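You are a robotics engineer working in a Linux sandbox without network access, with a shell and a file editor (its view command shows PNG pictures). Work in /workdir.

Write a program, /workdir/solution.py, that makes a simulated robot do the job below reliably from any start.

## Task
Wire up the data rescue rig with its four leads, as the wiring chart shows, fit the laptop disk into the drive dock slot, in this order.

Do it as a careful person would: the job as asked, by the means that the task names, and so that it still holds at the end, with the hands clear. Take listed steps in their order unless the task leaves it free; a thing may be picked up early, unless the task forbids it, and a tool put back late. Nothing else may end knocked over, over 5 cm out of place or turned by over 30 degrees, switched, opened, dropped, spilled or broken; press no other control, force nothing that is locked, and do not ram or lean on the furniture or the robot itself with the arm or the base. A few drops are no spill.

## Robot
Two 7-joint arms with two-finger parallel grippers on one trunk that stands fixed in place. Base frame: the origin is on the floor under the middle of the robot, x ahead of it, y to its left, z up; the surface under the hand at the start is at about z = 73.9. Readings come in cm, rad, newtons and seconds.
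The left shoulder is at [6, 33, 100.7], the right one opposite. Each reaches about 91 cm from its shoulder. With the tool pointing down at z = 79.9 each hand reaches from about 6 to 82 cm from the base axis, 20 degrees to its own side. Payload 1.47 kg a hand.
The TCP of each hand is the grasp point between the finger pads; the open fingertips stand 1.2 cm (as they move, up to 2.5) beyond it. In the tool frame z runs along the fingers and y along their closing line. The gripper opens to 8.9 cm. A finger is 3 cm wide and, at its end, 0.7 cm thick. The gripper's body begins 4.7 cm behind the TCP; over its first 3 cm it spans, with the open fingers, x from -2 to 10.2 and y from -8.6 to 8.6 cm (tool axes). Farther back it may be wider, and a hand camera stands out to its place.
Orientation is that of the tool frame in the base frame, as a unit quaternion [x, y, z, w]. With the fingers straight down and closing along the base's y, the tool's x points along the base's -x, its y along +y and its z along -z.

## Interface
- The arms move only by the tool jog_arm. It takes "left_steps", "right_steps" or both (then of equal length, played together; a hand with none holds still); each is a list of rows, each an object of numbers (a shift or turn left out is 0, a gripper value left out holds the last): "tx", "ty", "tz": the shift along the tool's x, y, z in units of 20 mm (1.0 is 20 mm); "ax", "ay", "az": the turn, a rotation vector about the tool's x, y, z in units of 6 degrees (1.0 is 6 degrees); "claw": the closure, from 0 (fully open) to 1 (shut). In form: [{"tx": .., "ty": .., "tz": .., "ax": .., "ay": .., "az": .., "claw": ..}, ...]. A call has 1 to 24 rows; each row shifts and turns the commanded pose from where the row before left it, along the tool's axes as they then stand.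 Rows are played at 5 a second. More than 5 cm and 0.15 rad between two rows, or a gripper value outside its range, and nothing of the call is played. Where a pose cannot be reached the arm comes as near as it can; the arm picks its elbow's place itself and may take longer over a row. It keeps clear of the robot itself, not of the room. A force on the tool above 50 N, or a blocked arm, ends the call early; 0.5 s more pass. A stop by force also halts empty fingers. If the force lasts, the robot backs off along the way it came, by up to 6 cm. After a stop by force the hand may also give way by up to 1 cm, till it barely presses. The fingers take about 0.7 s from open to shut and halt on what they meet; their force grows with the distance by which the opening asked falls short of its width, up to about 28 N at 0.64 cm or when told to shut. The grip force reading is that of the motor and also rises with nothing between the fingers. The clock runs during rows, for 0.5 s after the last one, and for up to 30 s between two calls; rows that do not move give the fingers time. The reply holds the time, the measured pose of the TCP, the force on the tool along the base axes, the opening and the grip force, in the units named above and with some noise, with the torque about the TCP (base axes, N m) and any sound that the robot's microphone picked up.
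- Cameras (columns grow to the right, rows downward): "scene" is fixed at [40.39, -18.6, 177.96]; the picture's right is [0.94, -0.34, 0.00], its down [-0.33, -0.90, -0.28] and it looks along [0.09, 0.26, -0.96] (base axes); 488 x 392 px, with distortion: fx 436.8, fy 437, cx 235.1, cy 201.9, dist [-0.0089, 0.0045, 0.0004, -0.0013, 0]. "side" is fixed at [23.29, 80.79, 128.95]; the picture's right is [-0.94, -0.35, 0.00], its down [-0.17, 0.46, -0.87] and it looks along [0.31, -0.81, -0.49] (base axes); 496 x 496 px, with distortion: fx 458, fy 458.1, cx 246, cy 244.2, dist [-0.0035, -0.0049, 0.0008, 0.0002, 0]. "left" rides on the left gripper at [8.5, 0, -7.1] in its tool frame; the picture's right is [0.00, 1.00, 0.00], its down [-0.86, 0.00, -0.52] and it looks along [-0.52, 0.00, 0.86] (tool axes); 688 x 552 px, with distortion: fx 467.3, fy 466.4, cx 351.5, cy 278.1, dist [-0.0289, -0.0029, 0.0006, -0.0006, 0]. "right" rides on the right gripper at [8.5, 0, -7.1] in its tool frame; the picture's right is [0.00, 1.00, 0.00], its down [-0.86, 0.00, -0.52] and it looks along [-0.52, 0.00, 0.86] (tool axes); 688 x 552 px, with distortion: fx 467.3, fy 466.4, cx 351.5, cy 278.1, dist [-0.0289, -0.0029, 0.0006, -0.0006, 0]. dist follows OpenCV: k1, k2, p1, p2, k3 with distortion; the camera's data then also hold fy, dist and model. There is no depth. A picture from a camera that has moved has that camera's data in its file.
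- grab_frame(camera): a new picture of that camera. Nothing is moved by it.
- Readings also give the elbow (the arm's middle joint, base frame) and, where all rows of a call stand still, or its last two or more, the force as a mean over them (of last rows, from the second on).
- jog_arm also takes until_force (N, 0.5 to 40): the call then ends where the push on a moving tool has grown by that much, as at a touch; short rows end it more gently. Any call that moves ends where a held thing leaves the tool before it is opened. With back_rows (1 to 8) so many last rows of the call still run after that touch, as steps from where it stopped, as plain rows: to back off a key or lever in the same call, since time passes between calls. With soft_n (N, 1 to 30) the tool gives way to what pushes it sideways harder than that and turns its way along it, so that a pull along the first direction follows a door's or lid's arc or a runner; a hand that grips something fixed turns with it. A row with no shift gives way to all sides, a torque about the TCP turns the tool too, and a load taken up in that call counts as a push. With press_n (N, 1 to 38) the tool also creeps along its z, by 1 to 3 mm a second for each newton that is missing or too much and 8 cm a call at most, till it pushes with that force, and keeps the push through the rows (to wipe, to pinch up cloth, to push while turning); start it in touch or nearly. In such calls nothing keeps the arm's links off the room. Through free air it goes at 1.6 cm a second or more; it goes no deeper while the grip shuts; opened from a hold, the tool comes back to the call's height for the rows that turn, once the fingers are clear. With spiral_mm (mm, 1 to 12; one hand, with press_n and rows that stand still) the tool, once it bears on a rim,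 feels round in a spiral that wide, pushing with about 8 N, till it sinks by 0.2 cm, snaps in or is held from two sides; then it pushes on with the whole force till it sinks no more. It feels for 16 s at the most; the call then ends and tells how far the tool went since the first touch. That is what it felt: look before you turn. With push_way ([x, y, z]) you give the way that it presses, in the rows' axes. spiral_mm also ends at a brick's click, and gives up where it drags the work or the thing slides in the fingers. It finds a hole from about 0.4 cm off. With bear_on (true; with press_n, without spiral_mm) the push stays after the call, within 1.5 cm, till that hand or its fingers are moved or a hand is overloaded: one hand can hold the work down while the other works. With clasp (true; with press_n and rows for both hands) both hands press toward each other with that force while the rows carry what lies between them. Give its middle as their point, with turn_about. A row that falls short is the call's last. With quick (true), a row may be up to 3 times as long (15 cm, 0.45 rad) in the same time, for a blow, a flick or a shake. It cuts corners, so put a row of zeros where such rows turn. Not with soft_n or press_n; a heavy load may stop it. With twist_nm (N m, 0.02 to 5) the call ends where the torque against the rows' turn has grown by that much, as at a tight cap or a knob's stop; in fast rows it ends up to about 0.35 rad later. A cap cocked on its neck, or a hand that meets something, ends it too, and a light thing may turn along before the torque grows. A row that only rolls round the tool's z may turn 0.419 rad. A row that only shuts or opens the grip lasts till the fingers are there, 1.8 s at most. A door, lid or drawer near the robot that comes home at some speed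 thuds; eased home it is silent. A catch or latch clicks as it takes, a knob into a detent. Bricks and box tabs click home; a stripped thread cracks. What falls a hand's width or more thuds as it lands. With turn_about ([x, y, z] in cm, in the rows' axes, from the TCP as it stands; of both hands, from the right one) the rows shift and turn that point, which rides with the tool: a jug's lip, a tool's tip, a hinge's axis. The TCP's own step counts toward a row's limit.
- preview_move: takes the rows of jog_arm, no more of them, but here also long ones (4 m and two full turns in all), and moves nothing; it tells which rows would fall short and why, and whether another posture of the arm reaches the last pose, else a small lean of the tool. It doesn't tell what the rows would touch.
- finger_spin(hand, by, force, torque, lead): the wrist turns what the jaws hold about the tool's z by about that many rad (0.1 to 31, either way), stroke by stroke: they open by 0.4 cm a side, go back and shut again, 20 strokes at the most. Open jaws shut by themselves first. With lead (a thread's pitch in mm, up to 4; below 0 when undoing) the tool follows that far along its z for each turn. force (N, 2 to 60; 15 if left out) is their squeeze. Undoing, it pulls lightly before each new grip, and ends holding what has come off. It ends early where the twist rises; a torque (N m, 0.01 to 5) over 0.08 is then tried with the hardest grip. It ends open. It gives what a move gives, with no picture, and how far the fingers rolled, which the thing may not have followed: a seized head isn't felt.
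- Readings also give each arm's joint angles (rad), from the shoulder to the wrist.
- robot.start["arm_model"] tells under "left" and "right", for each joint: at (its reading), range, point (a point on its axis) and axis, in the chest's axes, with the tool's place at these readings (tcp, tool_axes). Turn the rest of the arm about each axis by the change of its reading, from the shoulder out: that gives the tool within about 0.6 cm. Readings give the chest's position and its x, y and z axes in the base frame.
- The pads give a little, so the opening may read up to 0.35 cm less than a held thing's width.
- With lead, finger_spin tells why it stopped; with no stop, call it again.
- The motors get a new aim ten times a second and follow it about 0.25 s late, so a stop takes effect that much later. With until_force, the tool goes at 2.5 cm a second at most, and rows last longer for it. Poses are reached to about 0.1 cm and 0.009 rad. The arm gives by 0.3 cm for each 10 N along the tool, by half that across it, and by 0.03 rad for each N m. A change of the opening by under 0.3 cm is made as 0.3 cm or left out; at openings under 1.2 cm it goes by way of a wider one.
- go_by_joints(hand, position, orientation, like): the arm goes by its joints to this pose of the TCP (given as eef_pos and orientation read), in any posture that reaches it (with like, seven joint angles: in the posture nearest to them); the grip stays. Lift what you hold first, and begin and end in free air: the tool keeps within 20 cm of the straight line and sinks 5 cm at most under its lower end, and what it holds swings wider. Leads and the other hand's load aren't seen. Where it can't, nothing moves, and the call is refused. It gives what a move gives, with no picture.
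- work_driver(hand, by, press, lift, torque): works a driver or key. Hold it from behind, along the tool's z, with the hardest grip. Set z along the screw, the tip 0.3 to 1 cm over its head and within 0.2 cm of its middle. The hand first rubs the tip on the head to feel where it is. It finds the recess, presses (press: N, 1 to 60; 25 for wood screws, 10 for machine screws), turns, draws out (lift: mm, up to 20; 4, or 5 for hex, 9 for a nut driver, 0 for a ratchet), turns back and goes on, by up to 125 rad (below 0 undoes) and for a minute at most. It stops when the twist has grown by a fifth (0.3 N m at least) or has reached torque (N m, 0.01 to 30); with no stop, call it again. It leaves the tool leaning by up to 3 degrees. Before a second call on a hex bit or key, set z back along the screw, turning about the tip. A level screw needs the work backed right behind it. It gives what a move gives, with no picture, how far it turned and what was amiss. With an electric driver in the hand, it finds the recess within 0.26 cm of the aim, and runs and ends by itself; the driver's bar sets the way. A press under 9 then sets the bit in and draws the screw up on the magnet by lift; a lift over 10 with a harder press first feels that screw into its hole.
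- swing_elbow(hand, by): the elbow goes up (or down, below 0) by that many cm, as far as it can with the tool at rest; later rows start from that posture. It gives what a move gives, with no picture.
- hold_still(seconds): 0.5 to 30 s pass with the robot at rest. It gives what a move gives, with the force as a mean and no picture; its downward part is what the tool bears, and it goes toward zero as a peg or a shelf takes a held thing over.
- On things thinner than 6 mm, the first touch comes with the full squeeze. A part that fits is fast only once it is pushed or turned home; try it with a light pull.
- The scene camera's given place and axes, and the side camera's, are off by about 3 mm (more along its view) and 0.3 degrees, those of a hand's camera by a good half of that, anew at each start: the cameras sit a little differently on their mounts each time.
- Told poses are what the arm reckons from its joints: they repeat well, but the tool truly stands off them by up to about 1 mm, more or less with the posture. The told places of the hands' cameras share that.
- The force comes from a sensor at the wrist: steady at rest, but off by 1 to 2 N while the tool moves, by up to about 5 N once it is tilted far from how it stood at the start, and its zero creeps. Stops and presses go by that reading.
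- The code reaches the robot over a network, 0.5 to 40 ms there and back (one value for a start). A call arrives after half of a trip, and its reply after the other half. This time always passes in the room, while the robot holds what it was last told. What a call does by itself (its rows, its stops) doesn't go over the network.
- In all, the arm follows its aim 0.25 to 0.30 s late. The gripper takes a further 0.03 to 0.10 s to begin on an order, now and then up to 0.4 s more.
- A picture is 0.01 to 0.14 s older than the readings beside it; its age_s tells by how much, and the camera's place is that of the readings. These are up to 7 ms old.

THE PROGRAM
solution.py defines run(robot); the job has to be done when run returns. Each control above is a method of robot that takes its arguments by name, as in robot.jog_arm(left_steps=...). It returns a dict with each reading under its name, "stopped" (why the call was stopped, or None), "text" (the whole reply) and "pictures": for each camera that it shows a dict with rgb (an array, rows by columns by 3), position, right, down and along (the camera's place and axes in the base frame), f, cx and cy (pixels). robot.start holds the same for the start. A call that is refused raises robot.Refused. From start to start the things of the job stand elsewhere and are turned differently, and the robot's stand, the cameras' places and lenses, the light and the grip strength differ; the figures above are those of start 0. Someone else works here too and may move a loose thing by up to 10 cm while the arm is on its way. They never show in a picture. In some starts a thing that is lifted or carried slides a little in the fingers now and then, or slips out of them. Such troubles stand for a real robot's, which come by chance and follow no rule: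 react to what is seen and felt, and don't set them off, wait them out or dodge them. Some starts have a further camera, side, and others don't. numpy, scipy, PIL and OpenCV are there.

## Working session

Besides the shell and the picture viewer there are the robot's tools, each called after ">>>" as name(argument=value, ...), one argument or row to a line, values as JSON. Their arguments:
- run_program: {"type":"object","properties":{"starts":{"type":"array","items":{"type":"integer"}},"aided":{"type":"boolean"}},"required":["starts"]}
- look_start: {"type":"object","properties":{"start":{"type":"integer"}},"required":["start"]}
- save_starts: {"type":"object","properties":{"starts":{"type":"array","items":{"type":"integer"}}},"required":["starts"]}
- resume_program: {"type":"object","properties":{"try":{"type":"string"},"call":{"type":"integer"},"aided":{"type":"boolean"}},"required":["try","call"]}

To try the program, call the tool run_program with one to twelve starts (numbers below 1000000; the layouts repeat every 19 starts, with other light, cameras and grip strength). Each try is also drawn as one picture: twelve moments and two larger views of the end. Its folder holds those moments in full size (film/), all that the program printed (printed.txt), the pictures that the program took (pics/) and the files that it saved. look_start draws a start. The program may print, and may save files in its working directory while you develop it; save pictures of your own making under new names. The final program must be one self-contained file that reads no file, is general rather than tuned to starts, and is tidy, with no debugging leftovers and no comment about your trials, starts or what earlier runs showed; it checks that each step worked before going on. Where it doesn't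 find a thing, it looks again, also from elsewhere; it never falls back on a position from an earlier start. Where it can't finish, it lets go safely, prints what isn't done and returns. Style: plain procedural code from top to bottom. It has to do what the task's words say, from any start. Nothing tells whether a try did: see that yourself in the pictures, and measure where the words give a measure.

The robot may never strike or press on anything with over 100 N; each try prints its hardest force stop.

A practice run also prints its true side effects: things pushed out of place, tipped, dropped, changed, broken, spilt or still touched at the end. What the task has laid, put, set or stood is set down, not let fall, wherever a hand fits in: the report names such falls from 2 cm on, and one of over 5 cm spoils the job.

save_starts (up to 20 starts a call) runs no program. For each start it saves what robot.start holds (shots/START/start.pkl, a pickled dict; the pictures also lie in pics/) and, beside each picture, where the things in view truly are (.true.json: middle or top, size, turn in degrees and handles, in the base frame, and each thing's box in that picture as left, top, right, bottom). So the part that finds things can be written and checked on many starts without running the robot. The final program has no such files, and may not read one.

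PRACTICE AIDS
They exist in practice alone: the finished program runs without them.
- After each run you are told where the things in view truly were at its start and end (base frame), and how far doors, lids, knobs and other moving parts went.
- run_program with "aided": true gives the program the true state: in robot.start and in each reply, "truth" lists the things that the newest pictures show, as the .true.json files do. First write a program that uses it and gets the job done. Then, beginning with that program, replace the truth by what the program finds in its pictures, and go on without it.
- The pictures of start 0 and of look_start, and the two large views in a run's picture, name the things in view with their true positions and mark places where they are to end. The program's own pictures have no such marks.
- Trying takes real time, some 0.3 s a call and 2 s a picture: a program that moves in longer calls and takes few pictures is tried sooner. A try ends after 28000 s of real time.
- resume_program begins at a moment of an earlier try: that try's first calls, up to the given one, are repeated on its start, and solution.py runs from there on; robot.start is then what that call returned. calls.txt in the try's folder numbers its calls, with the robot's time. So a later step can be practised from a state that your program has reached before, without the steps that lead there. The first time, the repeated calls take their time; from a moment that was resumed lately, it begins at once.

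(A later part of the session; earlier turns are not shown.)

```bash
cd /workdir && cat src/p7_disk.py; cat x_mix.py x_drops.py
```

```text
# ----------------------------------------------------------------------------------------
# The disk
# ----------------------------------------------------------------------------------------

def slot_pose():
    return job.devices["DRIVE DOCK"] @ frame(SLOT_FLOOR)


def regrip_seats():
    """Poses for the disk on the bare table between the leads' loops: standing, then lying."""
    lane = np.mean([lane_of(socket) for socket in (CHART["blue"][1], CHART["black"][0])])
    view = look_at(placed(job.rig, (-16, lane, 0)), yaw_of(job.rig), -10, 34)
    if not view:
        return
    things = np.vstack([solid_points(), lead_points(view, CHART)])
    spots = [job.rig @ frame(place) for place in corners((-20, -18), lane + np.arange(-5, 6), [0])]
    spot = max(spots, key=lambda one: np.linalg.norm((things - place_of(one))[:, :2], axis=1).min())
    for yaw in (90, -90, 120, -120):
        yield spot @ frame(yaw=yaw)
    for yaw in (180, 0, 150, -150):
        yield (spot @ frame((0, 0, DISK[0] / 2), yaw, 90)
               @ frame((0, 0, -DISK[2] / 2), 180 * (job.disk[2, 0] > 0)))


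def grip_opening(grip):
    """How far the fingers open for a grip, which is the tool's pose in the disk's frame."""
    return abs(grip[:3, 1] @ DISK) + 1.9


def has_room(pose, grip):
    """Whether a hand at a disk points downward, clear of the solid things and of the table."""
    tool, blocks = pose @ grip, gripper_blocks(grip_opening(grip))
    wrist = (-6.0, 6.0), (-6.0, 6.0), (-20.0, -11.0)
    return (tool[2, 2] < -0.55 and placed(tool, corners(*blocks[-1]))[:, 2].min() > job.table + 2
            and fingertip_height(tool, grip_opening(grip)) > -1.2
            and gaps(tool, blocks + [wrist], solid_points()).min() > 0.3)


def edge_grip(tilt, up=DISK[2] - 1.6):
    """A grip with a finger at each long edge of the disk and the camera on its label.

    A grip across the disk's face is shallow, to keep off whatever the disk lies on.
    """
    return tool_pose((-1.3 * (tilt > 20), 0, up), 0, tilt)


def disk_grips():
    """Grips by the edges, or by the faces at a corner, from all sides; the steepest first."""
    grips = [edge_grip(tilt) for tilt in (20, 40, 55, 75, 95)]
    grips += [edge_grip(tilt, up) for tilt in (70, 90, 115) for up in (5.5, 3.0)]
    grips.append(tool_pose((0, 1.3 - DISK[1] / 2, DISK[2] - 1.3), 90, 45))
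    grips = sorted((frame(yaw=turn) @ grip for grip in grips for turn in (0, 180)),
                   key=lambda grip: (job.disk @ grip)[2, 2])
    return grips + [grip @ frame(yaw=180) for grip in grips]


def plan_disk():
    """The (hand, sign, grip, seat) that take the disk to the slot or, if it has fallen, nearer.

    A fallen disk is stood up for a new grip, or first laid where there is room to do so.
    """
    moves = ((grip, seat) for seat in regrip_seats() for grip in disk_grips())
    for grip, seat in chain([(edge_grip(20), slot_pose())], moves):
        ends = [job.disk @ grip, seat @ grip]
        arm = (has_room(job.disk, grip) and has_room(seat, grip)
               and arm_for(ends + [shifted(end, 6 * UP) for end in ends]))
        if arm:
            print("  disk plan", arm[1].name, arm[2], place_of(grip), grip[:3, 2], on_rig(place_of(seat)), round(yaw_of(seat)))  #D
            return arm[1], arm[2], grip, seat
    raise Trouble("no hand can get at the disk")


def held_disk(hand):
    """Note how the disk now sits in the fingers, which keep it square and central."""
    check_grip(hand)
    view, label = look(hand), frame((0, 0, 6))
    pose = view.tool @ hand.load.hold
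    guesses = [pose @ label @ frame((depth, 0, 0), pitch=pitch) @ inverse(label)
               for depth in (0, -1, 1, 2) for pitch in (0, -12, 12)]
    seen, score = fit_disk(view, guesses, 3.0, [1, 0.3, 1, 0.05, 0.3, 0.05])
    print("  held disk", (difference(pose, seen) * [1, 1, 1, 57, 57, 57]), round(score, 2))  #D
    if score > 0.45 and abs(difference(pose, view.pose)[0]) > 2:
        hand.load.hold = nudged(hand.load.hold, difference(pose, seen) * [1, 0, 1, 0, 1, 0])


def check_disk(view):
    """Note where a close view shows the disk; one along its face tells nothing."""
    if abs(difference(job.disk, view.pose)[0]) < 2:
        return
    if job.disk[2, 2] > 0.999:
        pose, score = fit_disk(view, [job.disk], 2.0, UPRIGHT)
    else:
        pose, score = lying_disk(view, [job.disk], 2.0)
    print("  disk again", difference(job.disk, pose) * [1, 1, 1, 57, 57, 57], round(score, 2))  #D
    if score < 0.5:
        raise Trouble("the disk is no longer where it was")
    job.disk = pose


def pick_disk(hand, sign, grip):
    """Take hold of the disk with a grip."""
    rise(hand)
    set_opening(hand, grip_opening(grip))
    fly(hand, job.disk @ grip @ frame((0, 0, -7)), sign)
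    check_disk(look(hand))
    tool, width = job.disk @ grip, abs(grip[:3, 1] @ DISK)
    tool = shifted(tool, UP * max(0.1 - fingertip_height(tool, width), 0))
    if any(jog(hand, tool @ frame((0, 0, -back)), step=0.5, until_force=5) for back in (4.5, 0)):
        raise Trouble("the hand met something above the disk")
    set_opening(hand, 0)
    print("  disk width", opening_of(hand), force_on(hand), round(fingertip_height(tool, DISK[1]), 2))  #D
    hand.load = SimpleNamespace(hold=inverse(tool) @ job.disk, width=width - 0.3)
    held_disk(hand)


def seat_disk(hand, seat):
    """Carry the held disk over a seat, lower it until it rests there and let go of it."""
    load = hand.load
    over = shifted(seat, UP * (job.table + 9.7 - seat[2, 3]))
    lift = UP * ((over @ inverse(load.hold))[2, 3] - hand.aim[2, 3])
    if lift[2] > 0 and jog(hand, shifted(hand.aim, lift), step=0.5, until_force=8):
        check_grip(hand)
        raise Trouble("the disk is caught")
    held_disk(hand)
    travel(hand, over @ inverse(load.hold), stray=0.5)
    for ahead, aside in ((0, 0), (-0.2, 0), (0.2, 0), (-0.4, 0), (0.4, 0), (0, 0.2), (0, -0.2)):
        held_disk(hand)
        home = seat @ frame((ahead, aside, 0)) @ inverse(load.hold)
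        settle(hand, shifted(home, 3.8 * UP))
        for _ in push_in(hand, shifted(home, -0.5 * UP), -UP, 12):
            check_grip(hand)
        ease_off(hand)
        held_disk(hand)
        print("  disk down", placed(inverse(seat), place_of(tool_of(hand) @ load.hold)))  #D
        if (tool_of(hand) @ load.hold)[2, 3] < seat[2, 3] + 0.5:
            set_opening(hand, opening_of(hand) + 1)
            let_go(hand)
            job.disk = seat
            return
        jog(hand, shifted(hand.aim, UP * (seat[2, 3] + 4.5 - (hand.aim @ load.hold)[2, 3])), step=1.0)
    raise Trouble("the disk did not go down all the way")


def disk_is_docked():
    slot = slot_pose()
    view = look_at(placed(slot, (0, 0, 6)), yaw_of(slot), 20, 22)
    if not view:
        return False
    pose, score = fit_print(view, disk_print(), slot, [0, 0.3, 1, 0, 0, 0])
    print("  docked", difference(slot, pose)[:3], round(score, 2))  #D
    return score > 0.5 and distance(pose, slot) < 0.4


def move_disk(hand, sign, grip, seat):
    """Take the disk to a seat, or else back to where it was. Gives the place to look for it."""
    if attempt(pick_disk, hand, sign, grip):
        attempt(seat_disk, hand, seat)
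    if hand.load and opening_of(hand) > hand.load.width:
        attempt(seat_disk, hand, job.disk)
    if not hand.load:
        return placed(job.disk, (0, 0, DISK[2] / 2))
    if opening_of(hand) >= EMPTY:
        put_down(hand)
    hand.load = None
    return place_of(hand.aim)


def dock_disk():
    """Fit the disk into the dock's slot, and see that it stands on the slot's floor."""
    for _ in range(10):
        last = move_disk(*plan_disk())
        if disk_is_docked():
            job.docked = True
            return
        find_disk_again(last)
        wire_up()
    raise Trouble("too many attempts at the disk failed")


# ----------------------------------------------------------------------------------------
# The job
# ----------------------------------------------------------------------------------------

def survey():
    """Find how the hands' cameras sit, and where the rig and the disk are."""
    for hand in job.hands.values():
        calibrate_camera(hand)
    start_views = [hand_view(job.hands[name], job.robot.start["pictures"][name])
                   for name in ("left", "right")]
    find_rig(start_views)
    find_disk(start_views[:1])


def finish():
    """Set down whatever is still held, take the hands away and tell what is not done."""
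    for hand in job.hands.values():
        if hand.load and opening_of(hand) >= EMPTY:
            attempt(put_down, hand)
        attempt(park, hand)
    for colour in CHART:
        for socket in open_sockets(colour):
            print("Not done: the %s lead is not in %s" % (colour, " ".join(socket)))
    if not job.docked:
        print("Not done: the disk is not in the dock")


def run(robot):
    vars(job).update(robot=robot, reading=robot.start, table=74.0, devices={}, fitted={},
                     stand=None, disk=None, docked=False, views=[], shifts=Counter(),
                     balks=Counter(), misses=Counter(), failures=Counter())
    job.hands = {name: make_hand(name, robot.start) for name in ("right", "left")}
    for step in (survey, wire_up, dock_disk):
        if not attempt(step):
            break
    finish()


_survey, _free_spot = survey, free_spot
def survey():
    global free_spot
    _survey()
    r = np.random.default_rng(int(abs(job.disk[0, 3]) * 1e5))
    box = dict(red=(-17, -6, 0, 13), blue=(-14, -4, -18, 1), yellow=(-17, -6, -36, -17), black=(-19, -6, -50, -35))
    moved = []
    for colour in r.permutation(list(CHART)):
        colour = str(colour)
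        near = [p for c in CHART if abs(list(CHART).index(c) - list(CHART).index(colour)) == 1 for p in find_plugs(c)]
        others = [plug_middle(p.pose) for p in near]
        line = lambda pose, n: placed(pose, corners(-np.arange(n), [0], [0]))
        settled = [line(p.pose, 18) for p in near if p.colour in moved]
        moved.append(colour)
        half = 5 if colour == "black" else 2.5
        for n in range(400):
            x0, x1, y0, y1 = box[colour]
            mid = frame((r.uniform(x0, x1), r.uniform(y0, y1), PLUGS[colour].thick / 2), r.uniform(-38, 38))
            goals = [job.rig @ mid @ frame((1.5, s * half, 0)) for s in (1, -1)]
            if settled and n < 300 and min(np.linalg.norm(line(g, 16)[:, None] - np.vstack(settled), axis=2).min() for g in goals) > 1: continue
            if all(on_rig(place_of(g))[0] < -3.0 and all(np.linalg.norm(plug_middle(g) - o) > 3 for o in others)
                   and gaps(grasp_pose(g, 3.4, 2.0, 0), hand_blocks(3.4), solid_points()).min() > 1.0 for g in goals): break
        else: continue
        plugs = find_plugs(colour)
        if len(plugs) < 2: continue
        pairs = list(zip(plugs, goals))
        if mid[1, 3] < np.mean([on_rig(place_of(p.pose))[1] for p in plugs]): pairs.reverse()
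        for k, (plug, goal) in enumerate(pairs):
            free_spot = lambda *a: goal
            try:
                if k:
                    plug = max(find_plugs(colour) or [plug], key=lambda p: distance(p.pose, pairs[0][1]))
                hand = pick_plug(plug, None, ANYWHERE)
                attempt(carry, hand, hand.load.spot, 4.5)
                hand.load.spot = None
            except Trouble as t:
                print("Note:", t)
            for hand in job.hands.values():
                if hand.load: lay_aside(hand)
            job.views = []; job.misses.clear(); job.shifts.clear()
    free_spot = _free_spot
    job.balks.clear()
    print("MIXED", len(_log))
    for y in (3, -20, -42):
        look_at(placed(job.rig, (-16, y, 0)), yaw_of(job.rig), -10, 36)


_seat, _dock = seat_disk, dock_disk
def seat_disk(hand, slot):
    if not job.drop: return _seat(hand, slot)
    f, job.drop, load = job.drop, 0, hand.load
    ends = [shifted(p, UP * (job.table + 9.7 - p[2, 3])) for p in (job.stand, slot)]
    jog(hand, shifted(hand.aim, UP * ((ends[0] @ inverse(load.hold))[2, 3] - hand.aim[2, 3])), step=0.5)
    at = nudged(ends[0], f * difference(*ends))
    print("DROP %.2f" % f, on_rig(place_of(at))[:2])
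    travel(hand, at @ inverse(load.hold), stray=0.5)
    set_opening(hand, 7.8); job.robot.hold_still(seconds=1); jog(hand, shifted(hand.aim, UP * 3), step=1.0); set_opening(hand, 0)
    check_grip(hand)
def dock_disk():
    r = np.random.default_rng(int(abs(job.disk[0, 3]) * 1e5))
    for k in range(3):
        job.drop, job.docked = r.uniform(0.04, 0.75), False
        _dock()
        print("DOCKED")
```

```bash
cd /workdir && grep -n "MIXED" -A45 runs/036*157/printed.txt | cut -c1-250; ls runs/036*157 runs/036*157/film; cat pv.py
```

```text
64:MIXED 45
65-#45#46#47#48 found black [(array([-13.04, -46.62]), 19, 1.98), (array([-16.19, -38.04]), 21, 1.96)]
66- found yellow [(array([ -6.48, -36.98]), 18, 1.83), (array([ -9.14, -32.48]), 24, 1.79)]
67-456 MOVE black ('SMALL MONITOR', 'VIDEO')
68-#49  again [-0.05 -0.06 -0.04] 1.91 free [-0.    0.05 -1.87] 0.98
69-  grasp right 1 (2.0, 0, 0, 1.5, 0, 9.0) True 0.2
70-#50  again [0.07 0.03 0.05] 1.88 free [ 0.03  0.02 -2.14] 1.0
71-  gripped above 0.10 excess -0.02 27.8
72-#51  held [ 0.06 -0.01 -0.12] 0.94 [352.9  390.05]
73-#52  held [ 0.06 -0.   -0.74] 0.95 [352.83 389.76]
74-  socket [-0.06 -0.06] 0.94
75-0.84:1 0.69:4 0.51:8 0.39:10 0.05:8 snap [-8.4  0.9  0.1]
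76-#53 found yellow [(array([ -6.52, -37.02]), 21, 1.89), (array([ -9.16, -32.64]), 23, 1.82)]
77- found black [(array([-16.23, -37.85]), 27, 1.91)]
78-516 MOVE black None
79-#54  again [0.06 0.08 0.13] 1.93 free [ 0.    0.03 -1.46] 0.99
80-#55  again [-0.01  0.01  0.07] 1.83 free [ 0.13 -0.13 -5.17] 0.88
81-  grasp right 1 (2.0, -10, 0, 1.5, 59, 9.0) False 13.5
82-#56  again [ 0.   -0.02 -0.16] 1.78 free [ 0.07  0.04 -7.33] 0.96
83-  gripped above 0.19 excess 0.01 27.9
84-#57  held [-0.    0.07  0.34] 0.98 [352.69 383.75]
85-  STOP go_by_joints stopped (right hand): the held thing left the tool; the commanded pose is now the measured one
86-  stop stopped (right hand): the held thing left the tool; the commanded pose is now the measured one [ 40.65 -30.84  78.3 ] [ 40.49 -30.72  78.24] [-0.3 -0.3 -0.1]
87-Note: the right arm was held up on its way
88-#58 found yellow [(array([ -6.59, -36.9 ]), 34, 1.87), (array([ -7.2 , -34.65]), 28, 1.81)]
89- found black [(array([-14.23, -40.27]), 22, 1.89)]
90-570 MOVE black None
91-#59  again [-0.14  0.08  0.56] 1.6 free [ 0.22 -0.03 -6.18] 0.92
92-  grasp right 1 (2.0, -10, 0, 0.7, 48, 8.5) False 12.9
93-#60  again [0.19 0.03 0.07] 1.56 free [ 0.07  0.02 -6.52] 1.0
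94-  gripped above 0.37 excess 0.01 27.5
95-#61  held [ 0.2   0.09 -1.2 ] 0.98 [352.77 386.3 ]
96-#62 found yellow [(array([ -6.31, -36.6 ]), 45, 1.87), (array([ -7.44, -34.45]), 35, 1.81)]
97- found black [(array([ -7.91, -47.28]), -2, 1.76)]
98-625 MOVE yellow ('BACKUP SERVER', 'NETWORK')
99-#63  again [0.07 0.12 1.27] 1.75 free [-0.03  0.03 -0.  ] 0.97
100-  grasp right 1 (2.0, 10, 0, 0.7, 0, 3.1) True 1.7
101-#64  again [ 0.02 -0.02  0.08] 1.53 free [ 0.1  -0.05 -1.6 ] 0.99
102-Note: the right fingers came down on something
103-#65 found yellow [(array([ -7.74, -34.15]), 40, 1.93), (array([ -6.32, -36.57]), 45, 1.87)]
104- found black [(array([ -7.9 , -47.27]), -3, 1.76)]
105-663 MOVE yellow ('BACKUP SERVER', 'NETWORK')
106-#66  again [0.   0.1  0.93] 1.76 free [-0.    0.   -0.08] 0.97
107-#67  again [ 0.03 -0.02  0.42] 1.76 free [-0.08  0.1   0.87] 0.98
108-#68  again [-0.05  0.01 -0.76] 1.77 free [-0.03  0.11 -2.62] 0.99
109-  grasp right 1 (2.5, 10, 0, 0.7, 0, 3.5) True 1.9
runs/036_start157:
calls.txt
film
film.png
log.pkl
pics
printed.txt
solution.py

runs/036_start157/film:
00_0s.png
01_36s.png
02_87s.png
03_126s.png
04_179s.png
05_289s.png
06_402s.png
07_622s.png
08_735s.png
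09_860s.png
10_1063s.png
11_1195s.png
from rp import *
ims=[];lab=[]
for run,js in eval(sys.argv[1]):
    setup(run)
    for j in js: ims.append(pic(view(j),z=1)); lab.append(f'{run} {j}')
mont(ims,'v/a.png',int(sys.argv[2]) if len(sys.argv)>2 else 4,float(sys.argv[3]) if len(sys.argv)>3 else .65,labels=lab)
```

```bash
cd /workdir && python pv.py "(('036*157',(47,58,62,72,77,83,98,105,110)),)" 3 0.8
```

```text
(no output)
```

View /workdir/v/a.png

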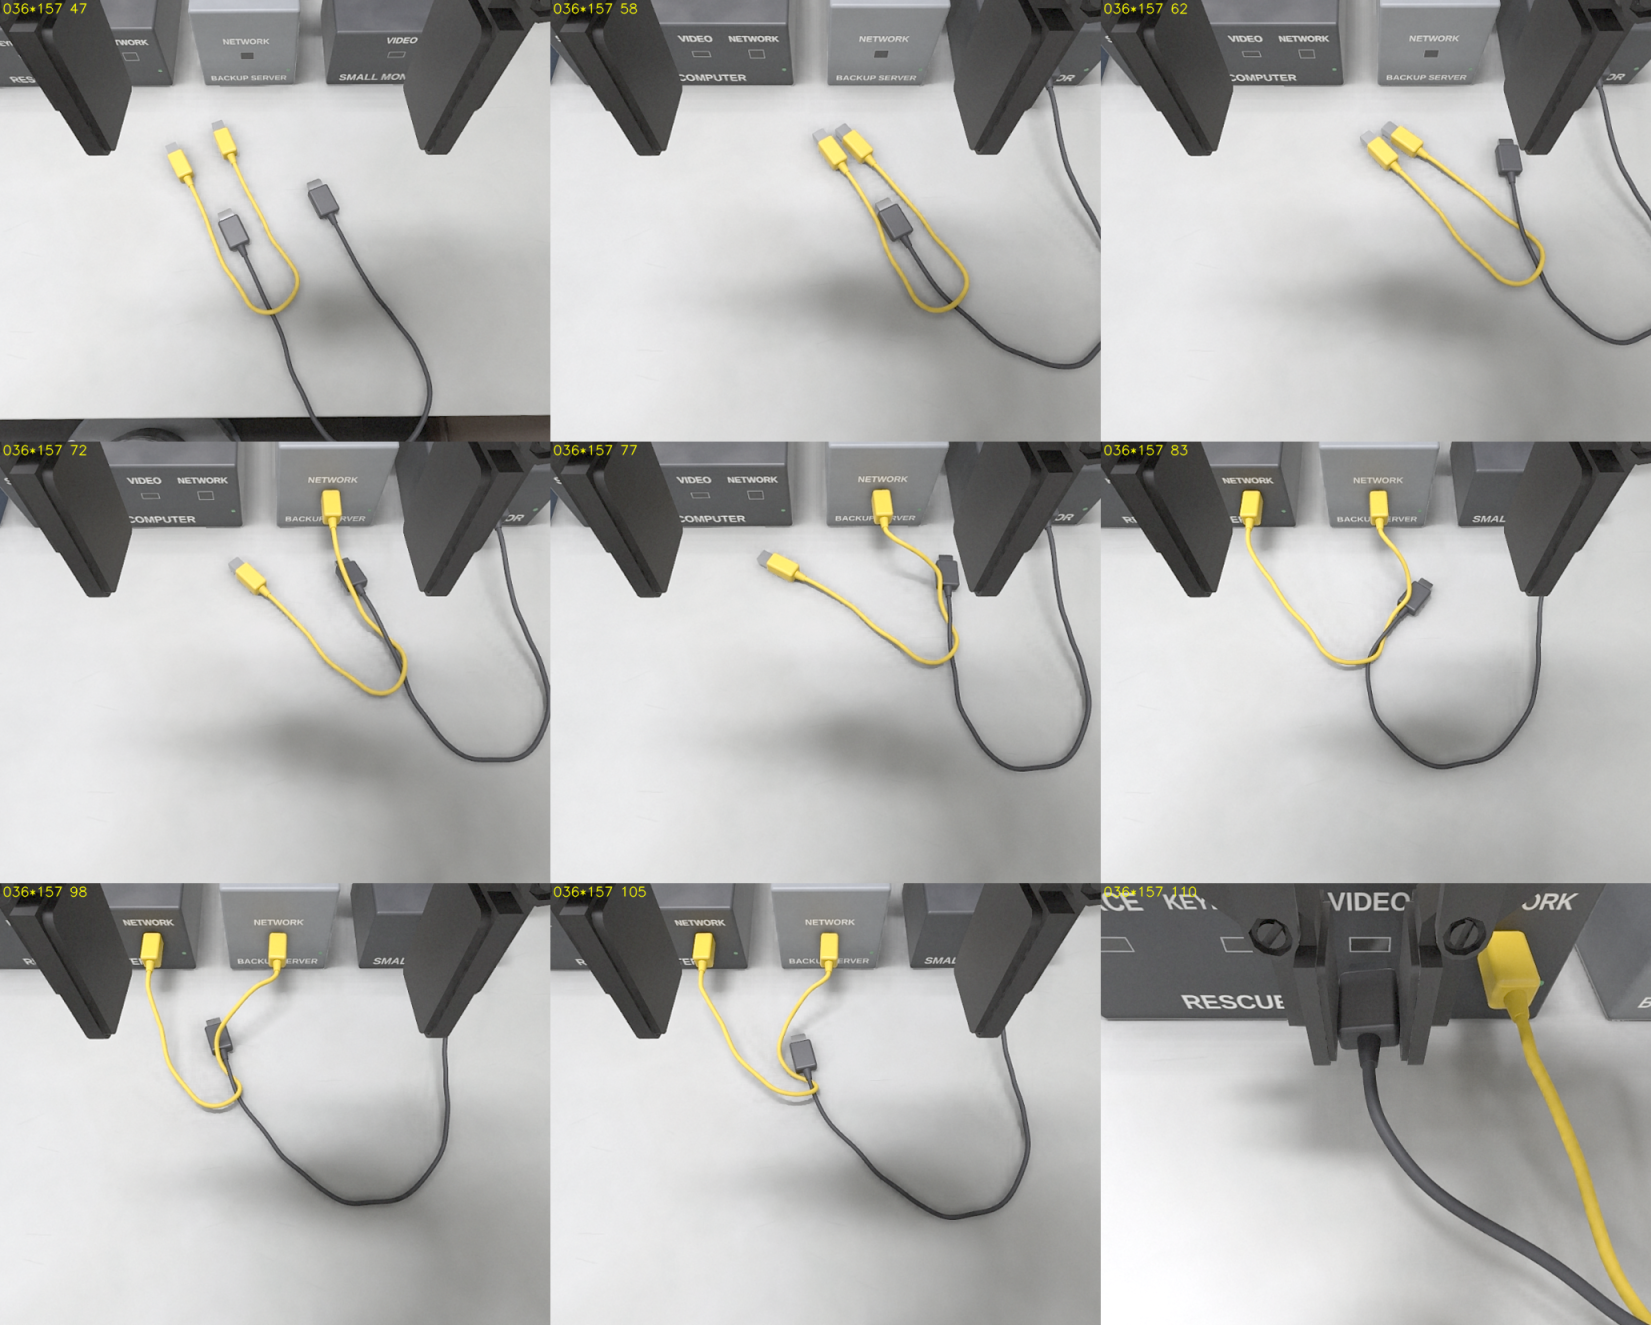

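```bash
cd /workdir && cat sd.py; python sd.py 036 | cut -c1-1500
```

```text
import sys,glob,re
for D in sorted(glob.glob(f'/workdir/runs/{sys.argv[1]}*')):
    t=open(D+'/printed.txt').read(); o=D[-3:]+':'; n='?'
    for l in t[max(t.find('disk plan'),0):].splitlines():
        if m:=re.findall(r'#(\d+)',l): n=m[-1]
        l=re.sub(r'#\d+','',l).strip()
        if l.startswith('DROP'): o+='\n   '+l[5:9]+f' #{n}'
        elif m:=re.match(r'disk anew .* (\S+)$',l): o+=' '+m[1][1:]
        elif m:=re.search(r'disk plan (\w)\w+ \S+ \[(.*?)\] \[(.*?)\] \[(.*?)\]',l):
            g,z,s=(list(map(float,m[i].split())) for i in (2,3,4)); o+=f" {m[1]}{'F' if abs(g[1])>1 else ''}>{'slot' if s[2]>4 else 'lie' if s[2]>.3 else 'stand'}"
        elif re.search('DOCKED',l): o+=' OK'
        elif re.search('Note|STOP|Error|by jog',l) and not o.split()[-1].startswith('#'): o+=f' <#{n} '+l.replace('Note: ','')[-34:]+'>'
    print(o)
150: l>slot
   0.32 #114 .23 .62 .36 .26 .72 <#126 06 0.21no hand can get at the disk>
151: l>slot
   0.61 #101 .23 .2 .23 .12 .88 l>stand <#118 the left hand does not come free> <#118 the left hand does not come free> <#118 the left hand does not come free> <#118 the left hand does not come free> <#118 the left hand does not come free> <#118 the left hand does not come free> <#118 the left hand does not come free> <#118 the left hand does not come free> <#118 the left hand does not come free> <#118 the left hand does not come free> <#118 the left hand does not come free> <#118 5  1.84 -1.32] [65.86 14.18 89.7 ]> <#118 the left arm cannot reach a pose> <#118 the left hand does not come free> <#118 the left hand does not come free> <#118 the left hand does not come free> <#118 the left hand does not come free> <#118 the left hand does not come free> <#118 the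 left hand does not come free> <#118 5  1.78 -1.36] [68.08 17.69 89.7 ]> <#118 the left arm cannot reach a pose> <#118 the left hand does not come free> <#118 the left hand does not come free> <#118 the left hand does not come free> <#118 the disk was not found> <#118 the left hand does not come free>
152: l>slot
   0.28 #111 .69 .66 .52 .64 .24 .7 l>lie <#126 the disk is caught> <#126 the disk is caught> .6 .66 .58 .6 .14 .7 l>lie <#140 the disk is no longer where it was> .59 .65 .38 .56 .24 .71 l>lie <#156 anded pose is now the measured one> <#156 he left arm was held up on its way> .64 .6 .25 .45 .37 .64 l>stand <#171 the disk is caught> .6 .59 .4 .3 .41 .64 l>stand <#189 the disk is caught> .58 .61 .49 .49 .22 .66 l>lie <#206 the disk is no longer where it was> .58 .62 .34 .48 .42 .66 l>lie <#220 the disk is no longer where it was> .58 .63 .49 .48 .41 .66 l>lie <#234 the disk is no longer where it was> .58 .63 .49 .48 .42 .65 l>lie <#248 the disk is no longer where it was> .57 .62 .35 .48 .41 .66 <#260 o many attempts at the disk failed>
153: l>slot
   0.06 #112 .91 l>slot OK l>slot
   0.08 #127 .16 .73 l>stand <#138 the disk is caught> .46 .6 .7 .51 .43 .65 r>stand <#154 the right arm cannot reach a pose> .45 .61 .69 .5 .47 .65 r>stand <#169 the disk is caught> .65 .62 .57 .53 .36 .66 l>stand <#187 the disk is caught> .42 .61 .67 .46 .51 .66 r>stand <#205 the disk is caught> .65 .61 .55 .47 .32 .66 l>stand <#222 mething slipped from the left hand> .63 .54 .26 .32 .19 .6 l>stand <#237 the disk is caught> <#237 the disk is caught> .6 .6 .57 .28 .4 .64 l>stand <#252 the disk is caught> <#252 the disk is caught> .62 .57 .6 .26 .35 .63 l>stand <#267 the disk is caught> <#267 the disk is caught> .59 .59 .58 .15 .42 .64 <#279 o many attempts at the disk failed>
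154: l>slot
   0.16 #108 .25 .56 .32 .29 .6 .46 l>lie .76 r>stand <#137 anded pose is now the measured one> <#137 e right arm was held up on its way> .96 r>lie <#148 anded pose is now the measured one> <#148 e right arm was held up on its way> .95 r>lie .86 <#179 lue plug is no longer where it was> <#187 lue plug is no longer where it was> <#189 9  1.43 -2.65] [46.34 10.17 96.7 ]> <#189 the right arm cannot reach a pose> <#195 3 the left fingers shut on nothing> <#203 5 the left fingers shut on nothing> <#205 3 the left fingers shut on nothing> r>stand <#229 ething slipped from the right hand> .96 r>stand .93 l>slot OK l>slot
   0.14 #257 .53 .54 .46 .33 .55 .57 l>stand <#273 anded pose is now the measured one> <#273 he left arm was held up on its way> .14 .31 .17 .23 .15 .14 <#306 the disk was not found>
155: l>slot
   0.74 #108 .22 .25 .17 .16 .84 l>stand .92 l>slot OK l>slot
   0.61 #140 .93 l>stand .92 l>slot OK l>slot
   0.47 #168 .33 .7 l>stand <#179 the disk is caught> .7 l>stand <#192 mething slipped from the left hand> .68 .64 .66 .63 .46 .72 l>stand <#207 the disk is caught> .66 .67 .7 l>stand <#222 the disk is caught> .65 .66 .7 l>stand <#237 the disk is caught> .66 .65 .7 .48 .48 .71 l>stand <#255 the disk is caught> .65 .65 .69 .49 .48 .71 l>stand <#273 the disk is caught> .65 .64 .68 .45 .49 .7 l>stand <#291 the disk is caught> .65 .66 .68 .48 .49 .71 l>stand <#309 the disk is caught> .63 .66 .69 .45 .47 .71 <#324 o many attempts at the disk failed>
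156: l>slot
   0.60 #112 .75 l>stand .95 l>slot OK l>slot
   0.53 #140 .95 l>stand <#151 5  0.97 -1.92] [41.58 -9.48 92.57]> <#151 the left arm cannot reach a pose> .95 l>stand <#165 3  0.99 -1.92] [41.58 -9.46 92.51]> <#165 the left arm cannot reach a pose> .96 l>stand <#179 6  0.97 -1.95] [41.58 -9.53 92.55]> <#179 the left arm cannot reach a pose> .96 l>stand <#193 7  0.94 -1.97] [41.57 -9.63 92.45]> <#193 the left arm cannot reach a pose> .95 l>stand <#207 1  1.01 -1.93] [41.58 -9.35 92.54]> <#207 the left arm cannot reach a pose> .95 l>stand <#221 1  1.02 -1.92] [41.58 -9.38 92.48]> <#221 the left arm cannot reach a pose> .95 l>stand <#235 1  1.01 -1.93] [41.58 -9.41 92.64]> <#235 the left arm cannot reach a pose> .95 l>stand <#249 1  1.01 -1.93] [41.58 -9.43 92.58]> <#249 the left arm cannot reach a pose> .96 l>stand <#263 2  1.02 -1.97] [41.58 -9.44 92.6 ]> <#263 the left arm cannot reach a pose> .95 <#273 o many attempts at the disk failed>
157: <#57 anded pose is now the measured one> <#57 e right arm was held up on its way> <#64 ght fingers came down on something> <#76 e right arm was held up on its way> <#87 the black lead is caught> <#97 the black lead is caught> <#101 ght fingers came down on something> <#110 ped short in RESCUE COMPUTER VIDEO>
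158: l>slot
   0.72 #120 .36 .96 l>stand <#129    1.38  2.54] [43.62 41.63 90.43]> <#129 the left arm cannot reach a pose> .96 l>stand .95 l>slot OK l>slot
   0.40 #157 .93 l>stand .95 l>slot OK l>slot
   0.74 #185 .75 l>stand .94 l>slot OK
159: l>slot
   0.21 #110 .92 <#118 16 0.24no hand can get at the disk>
160: l>slot
   0.37 #99 .94 l>lie .96 r>stand .94 l>slot OK l>slot
   0.66 #140 .7 .78 l>stand .95 l>slot OK l>slot
   0.48 #169 .96 l>stand <#177 1  1.35 -2.54] [33.85 32.81 89.09]> <#177 the left arm cannot reach a pose> .95 l>stand <#185 2  1.35  2.51] [33.64 32.91 89.09]> <#185 the left arm cannot reach a pose> .96 l>stand <#193 1  1.35 -2.54] [33.76 32.85 89.09]> <#193 the left arm cannot reach a pose> .95 l>stand <#201 2  1.35  2.51] [33.69 32.86 89.09]> <#201 the left arm cannot reach a pose> .95 l>stand <#209 1  1.35 -2.54] [33.65 32.92 89.09]> <#209 the left arm cannot reach a pose> .95 l>stand <#217 2  1.35  2.51] [33.61 32.94 89.09]> <#217 the left arm cannot reach a pose> .95 l>stand <#225 1  1.35 -2.53] [33.64 32.92 89.09]> <#225 the left arm cannot reach a pose> .95 l>stand <#233 2  1.35  2.51] [33.62 32.93 89.09]> <#233 the left arm cannot reach a pose> .95 l>stand <#241 1  1.35 -2.53] [33.56 32.98 89.09]> <#241 the left arm cannot reach a pose> .96 <#248 o many attempts at the disk failed>
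161: l>slot
   0.32 #105 .78 l>stand .92 l>slot OK l>slot
   0.27 #133 .84 <#141 15 0.27no hand can get at the disk>
```

```bash
cd /workdir && cat src/p4_survey.py
```

```text
# ----------------------------------------------------------------------------------------
# Surveying the bench
# ----------------------------------------------------------------------------------------

def calibrate_camera(hand):
    """Find how a hand's camera sits on its mount, from the fingers against the bare table."""
    best = 0.4
    for aside in (5, -hand.side * 15, -hand.side * 28):
        target = np.r_[hand.points[0, :2] + (26, aside), job.table]
        yaw = np.degrees(np.arctan2(aside, 30)) - 25 * hand.side * roll_sign(hand)
        view = look_at(target, yaw, -25, 33, [hand])
        if view:
            mount, share = camera_mount(view, view.tool, opening_of(hand))
            print("mount", hand.name, place_of(hand.mount @ mount), round(share, 2))  #D
            if share > best:
                hand.mount, best = hand.mount @ mount, share
        if best > 0.7:
            return


def wide_views(first):
    """The given views, then new ones from above all along the bench."""
    yield from first
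    for ahead, aside in ((55, 30), (55, 0), (42, 45), (42, 15), (68, 15), (55, -25)):
        view = look_at(np.array([ahead, aside, job.table]), 0, -5, 40)
        if view:
            yield view


def look_at_front(pose):
    return look_at(placed(pose, (0, 0, 4)), yaw_of(pose), 20, 29)


def locate_device(name, guess):
    """Look at a device's front near a guessed pose and note where it is; tell if it was there."""
    view = look_at_front(guess)
    if not view:
        return False
    guesses = [guess @ frame((depth, 0, 0), yaw) for depth in np.arange(-4.5, 5, 1.5)
               for yaw in (-12, -6, 0, 6, 12)]
    pose = search_print(view, device_print(name), guesses, 6.0)[1]
    pose, score = fit_print(view, device_print(name), pose, UPRIGHT)
    print(name, place_of(pose), round(yaw_of(pose), 1), round(score, 2))  #D
    if score > 0.55:
        job.devices[name] = pose
    return score > 0.55


def find_rig(start_views):
    """Find the blue dock, then the other devices along its row, and the table's height."""
    for view in wide_views(start_views):
        top = patch_of(view, colour_layer(view, "blue") > 0.22, job.table + 6, 3.2)
        if top is not None and locate_device("DRIVE DOCK", frame(top - (1, 0, 6))):
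            break
    else:
        raise Trouble("the drive dock was not found")
    job.rig = job.devices["DRIVE DOCK"]
    job.table = job.rig[2, 3]
    for name, device in DEVICES.items():
        guesses = (job.rig @ frame((0, aside - device.right, 0)) for aside in (0, 10, -10, 20, -20))
        if name not in job.devices and not any(locate_device(name, guess) for guess in guesses):
            raise Trouble("the %s was not found" % name.lower())
    job.table = np.median([pose[2, 3] for pose in job.devices.values()])
    for pose in job.devices.values():
        pose[:3, 3] += (job.table - pose[2, 3]) * (UP - pose[:3, 0])
    places = np.array([place_of(pose) for pose in job.devices.values()])
    slope = np.polyfit(places[:, 1], places[:, 0], 1)[0]
    job.rig = frame(place_of(job.rig), -np.degrees(np.arctan(slope)))


def stand_in(view):
    """Where a view shows the dull red drive stand, or None."""
    layer = colour_layer(view, "red")
    near_lead = cv2.dilate(np.uint8(layer > 0.4), disc(9)) > 0
    return patch_of(view, (layer > 0.1) & ~near_lead & (front_mask(view) > 0), job.table + 2.4, 1.3)


def find_disk(first_views):
    """Find the disk in its stand by its label."""
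    for view in wide_views(first_views):
        stand = stand_in(view)
        for yaw in () if stand is None else (90, 30, 140, -40):
            close = look_at(stand + 4 * UP, yaw, 15, 27)
            if not close:
                continue
            guesses = [frame(stand - 1.7 * UP, yaw + turn) @ frame((depth, 0, 0))
                       for turn in range(-56, 57, 8) for depth in np.arange(-3, 4.6, 1.5)]
            pose, score = fit_disk(close, guesses, 4.0, UPRIGHT)
            print("disk", stand, place_of(pose), round(yaw_of(pose), 1), round(score, 2))  #D
            if score > 0.55:
                job.stand = job.disk = pose
                return
    raise Trouble("the disk was not found")


def lying_disk(view, guesses, reach):
    """The pose and score of a fallen disk, whose distance is known better if it touches the table."""
    pose, score = fit_disk(view, guesses, reach, ANYHOW)
    ray = placed(pose, (0, 0, DISK[2] / 2)) - place_of(view.pose)
    above = placed(pose, corners(*DISK_BOX))[:, 2].min() - job.table
    print("   lying", round(score, 3), pose[2, :3], round(above, 2))  #D
    return shifted(pose, -ray * above * (above < 1) / ray[2]), score


def gold_streaks(view):
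    """For each thin golden streak in a view, the rays through its ends, per cm of height."""
    layer = colour_layer(view, "yellow")
    gold = np.uint8(cv2.morphologyEx(layer, cv2.MORPH_TOPHAT, disc(13)) > 0.07) * view.open
    for streak in cv2.findContours(gold, cv2.RETR_EXTERNAL, cv2.CHAIN_APPROX_NONE)[0]:
        hull = cv2.convexHull(streak)[:, 0]
        spans = np.linalg.norm(hull - hull[:, None], axis=2)
        ends = hull[list(np.unravel_index(spans.argmax(), spans.shape))]
        rays = np.c_[ends, (1, 1)] @ (view.pose[:3, :3] @ inverse(view.lens)).T
        yield rays / rays[:, 2:]


def contact_guesses(view, place):
    """Poses of the disk near a place that put its gold contacts on a streak in a view."""
    eye, levels = place_of(view.pose), job.table + np.r_[0.5:6, 7, 8.5, 10]
    for rays, one, other in product(gold_streaks(view), levels, levels):
        ends = eye + rays * [[one - eye[2]], [other - eye[2]]]
        middle, (x, y, z) = ends.mean(0), ends[1] - ends[0]
        if 0.82 < np.linalg.norm((x, y, z)) / CONTACTS[0] < 1.04 and np.linalg.norm(middle - place) < 20:
            yaw, roll = np.degrees([np.arctan2(-x, y), np.arctan2(z, np.hypot(x, y))])
            for turn, pitch in product((0, 180), range(0, 360, 15)):
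                yield frame(middle, yaw, 0, roll) @ frame(yaw=turn, pitch=pitch)


def disk_in(view, place):
    """The likeliest pose of the disk, standing, leaning or lying near a place, and its score."""
    standing = [frame(place, yaw_of(view.tool) + 180 + turn) @ frame((depth, 0, 0))
                for turn in range(-56, 57, 8) for depth in np.arange(-9, 10, 1.5)]
    label_up = [frame(place + UP * height, turn, pitch) @ frame((0, 0, -DISK[2] / 2))
                for turn in range(0, 360, 8) for height, pitch in ((0.5, 90), (2, 70), (2, 110), (4, 45))]
    fits = [fit_disk(view, standing, 15, UPRIGHT), lying_disk(view, label_up, 15)]
    fallen = [pose for pose in contact_guesses(view, place)
              if placed(pose, corners(*DISK_BOX))[:, 2].min() > job.table - 2]
    for side in (-1, 1):
        facing = [pose for pose in fallen
                  if side * difference(pose, view.pose)[0] > 0.35 * distance(pose, view.pose)]
        if facing:
            fits.append(lying_disk(view, facing, 1.0))
    return max(fits, key=lambda fit: fit[1])


def find_disk_again(last):
    """Find the disk round the place where it last was, or else wherever its stand is."""
    place, best = np.r_[last[:2], job.table], 0.5
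    for yaw, tilt in ((90, 0), (0, -15), (-90, 0), (150, 0), (-30, 15), (45, -25)):
        view = look_at(place + 3 * UP, yaw, tilt, 32)
        pose, score = disk_in(view, place) if view else (None, 0)
        if view: print("disk anew", on_rig(placed(pose, (0, 0, 5))), pose[2, :3], round(score, 2))  #D
        if score > best:
            job.disk, best = pose, score
        if best > 0.7:
            break
    if best <= 0.5:
        find_disk([])


def on_rig(place):
    """A place in the rig's frame: x is 0 at the devices' fronts, y runs to the left."""
    return placed(inverse(job.rig), place)


def lane_of(socket):
    return on_rig(place_of(socket_pose(socket)))[1]


def open_sockets(colour):
    return [socket for socket in CHART[colour] if socket not in job.fitted]


def fitted_ends(colour):
    return [socket_pose(socket) for socket in CHART[colour] if socket in job.fitted]


def lead_views(colour):
    """The views taken since anything was last touched, then new ones round a lead's sockets."""
    yield from list(job.views)
    middle = np.mean([lane_of(socket) for socket in CHART[colour]])
    for ahead, aside, yaw in ((-15, 0, 0), (-10, -9, 30), (-10, 9, -30), (-18, -22, 0),
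                              (-18, 22, 0), (-26, 0, 60), (-26, 0, -60)):
        view = look_at(placed(job.rig, (ahead, middle + aside, 0)), yaw_of(job.rig) + yaw, -10, 34)
        if view:
            job.views.append(view)
            yield view


def find_plugs(colour):
    """The loose plugs of a lead, as far as they can be seen, from left to right."""
    found, wanted = [], len(open_sockets(colour))
    for view in lead_views(colour):
        found = distinct(found + plugs_in(view, colour))[:wanted]
        if len(found) == wanted and found[-1].sureness > 1.3:
            break
    print(" found", colour, [(on_rig(place_of(p.pose))[:2], round(yaw_of(p.pose)), round(float(p.sureness), 2)) for p in found])  #D
    for plug in found:
        plug.mates = [other for other in found if other is not plug]
    return sorted(found, key=lambda plug: -on_rig(placed(plug.pose, (-5, 0, 0)))[1])
```

```bash
cd /workdir && grep -n "DROP" -A32 runs/036*151/printed.txt | grep -v lying | cut -c1-230 | head -30; echo; grep -v lying runs/036*151/printed.txt | grep -n "#118" -B8 -A14 | cut -c1-230 | head -50; python pv.py "(('036*150',(126,)),('036*151',(116,118)),('036*152',(124,126)),('036*153',(136,138)),('036*155',(177,179)),('036*159',(117,)),('036*161',(140,)),('036*154',(270,)))" 4 0.62
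```

```text
169:DROP 0.61 [-3.14  7.62]
170-  SOUND heard: thud
171-Note: something slipped from the left hand
172-#102  docked [0.   0.03 0.15] 0.2
176-disk anew [8.05 1.5  5.68] [-0.41  0.65  0.64] 0.23
180-disk anew [ 4.93 -2.21  5.09] [-0.6   0.58  0.55] 0.2
184-disk anew [-6.75  9.06 13.02] [0. 0. 1.] 0.23
188-disk anew [7.75 1.67 1.72] [ 0.98  0.11 -0.17] 0.12
192-disk anew [-3.32  8.22  5.09] [0. 0. 1.] 0.88
193-#108 0.26 0.11#109 0.08#110 0.27 0.20 0.16#111 -0.04#112 0.26#113  disk plan left -1 [-1.3  0.   8.4] [ 0.64  0.   -0.77] [-20.   -20.91   0.  ] 83
194-#114  disk again [ 0.16 -0.09 -0.12  0.    0.    0.08] 0.96
195-  disk width 6.99 [-1.4 -0.1 -0.8] 6.11
196-#115  held disk [-0.08  0.06  0.02  0.46  0.18  1.93] 0.94
197-#116  held disk [ 0.01  0.06 -0.    0.48 -0.15  2.02] 0.93
198-#117  held disk [-0.02  0.07 -0.    0.51  0.14  1.95] 0.94
199-3.97:-0 3.60:-0 3.29:-0 3.04:-0 2.71:-0 2.39:-0 2.12:-0 1.83:-0 1.49:-0 1.17:-0 0.89:-0 0.57:-0 0.53:4 0.53:7 0.51:9 0.51:14 end [-2.9  1.6 13.6]
200-#118  held disk [-0.    0.05  0.    0.4  -0.01  1.7 ] 0.95
201-  disk down [-0.13 -0.05  0.03]

177-disk anew [-3.32  8.22  5.09] [0. 0. 1.] 0.88
178-#108 0.26 0.11#109 0.08#110 0.27 0.20 0.16#111 -0.04#112 0.26#113  disk plan left -1 [-1.3  0.   8.4] [ 0.64  0.   -0.77] [-20.   -20.91   0.  ] 83
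179-#114  disk again [ 0.16 -0.09 -0.12  0.    0.    0.08] 0.96
180-  disk width 6.99 [-1.4 -0.1 -0.8] 6.11
181-#115  held disk [-0.08  0.06  0.02  0.46  0.18  1.93] 0.94
182-#116  held disk [ 0.01  0.06 -0.    0.48 -0.15  2.02] 0.93
183-#117  held disk [-0.02  0.07 -0.    0.51  0.14  1.95] 0.94
184-3.97:-0 3.60:-0 3.29:-0 3.04:-0 2.71:-0 2.39:-0 2.12:-0 1.83:-0 1.49:-0 1.17:-0 0.89:-0 0.57:-0 0.53:4 0.53:7 0.51:9 0.51:14 end [-2.9  1.6 13.6]
185:#118  held disk [-0.    0.05  0.    0.4  -0.01  1.7 ] 0.95
186-  disk down [-0.13 -0.05  0.03]
187-  jog short None [ 0.13  0.86 -1.03]
188-  give way [ 3.  -0.6 -2.5] [ 41.45 -11.51  84.12]
189-  give way [ 2.8 -0.8 -2.4] [41.32 -7.74 89.7 ]
190-  give way [ 2.9 -0.7 -2.5] [45.03 -8.8  89.7 ]
191-  give way [ 2.8 -0.7 -2.5] [44.48 -5.43 89.7 ]
192-  give way [ 2.7 -0.8 -2.3] [48.15 -6.34 89.7 ]
193-  give way [ 2.7 -1.  -2.3] [47.27 -3.4  89.7 ]
194-  give way [ 2.8 -0.8 -2.5] [50.94 -4.75 89.7 ]
195-  give way [ 2.8 -1.  -2.1] [49.73 -1.92 89.7 ]
196-Note: the left hand does not come free
197-  give way [ 2.8 -0.8 -2.4] [53.57 -3.29 89.7 ]
198-  jog short None [-1.01  0.3   0.56]
199-  give way [ 2.8 -0.7 -2.5] [51.24 -0.34 89.7 ]
```

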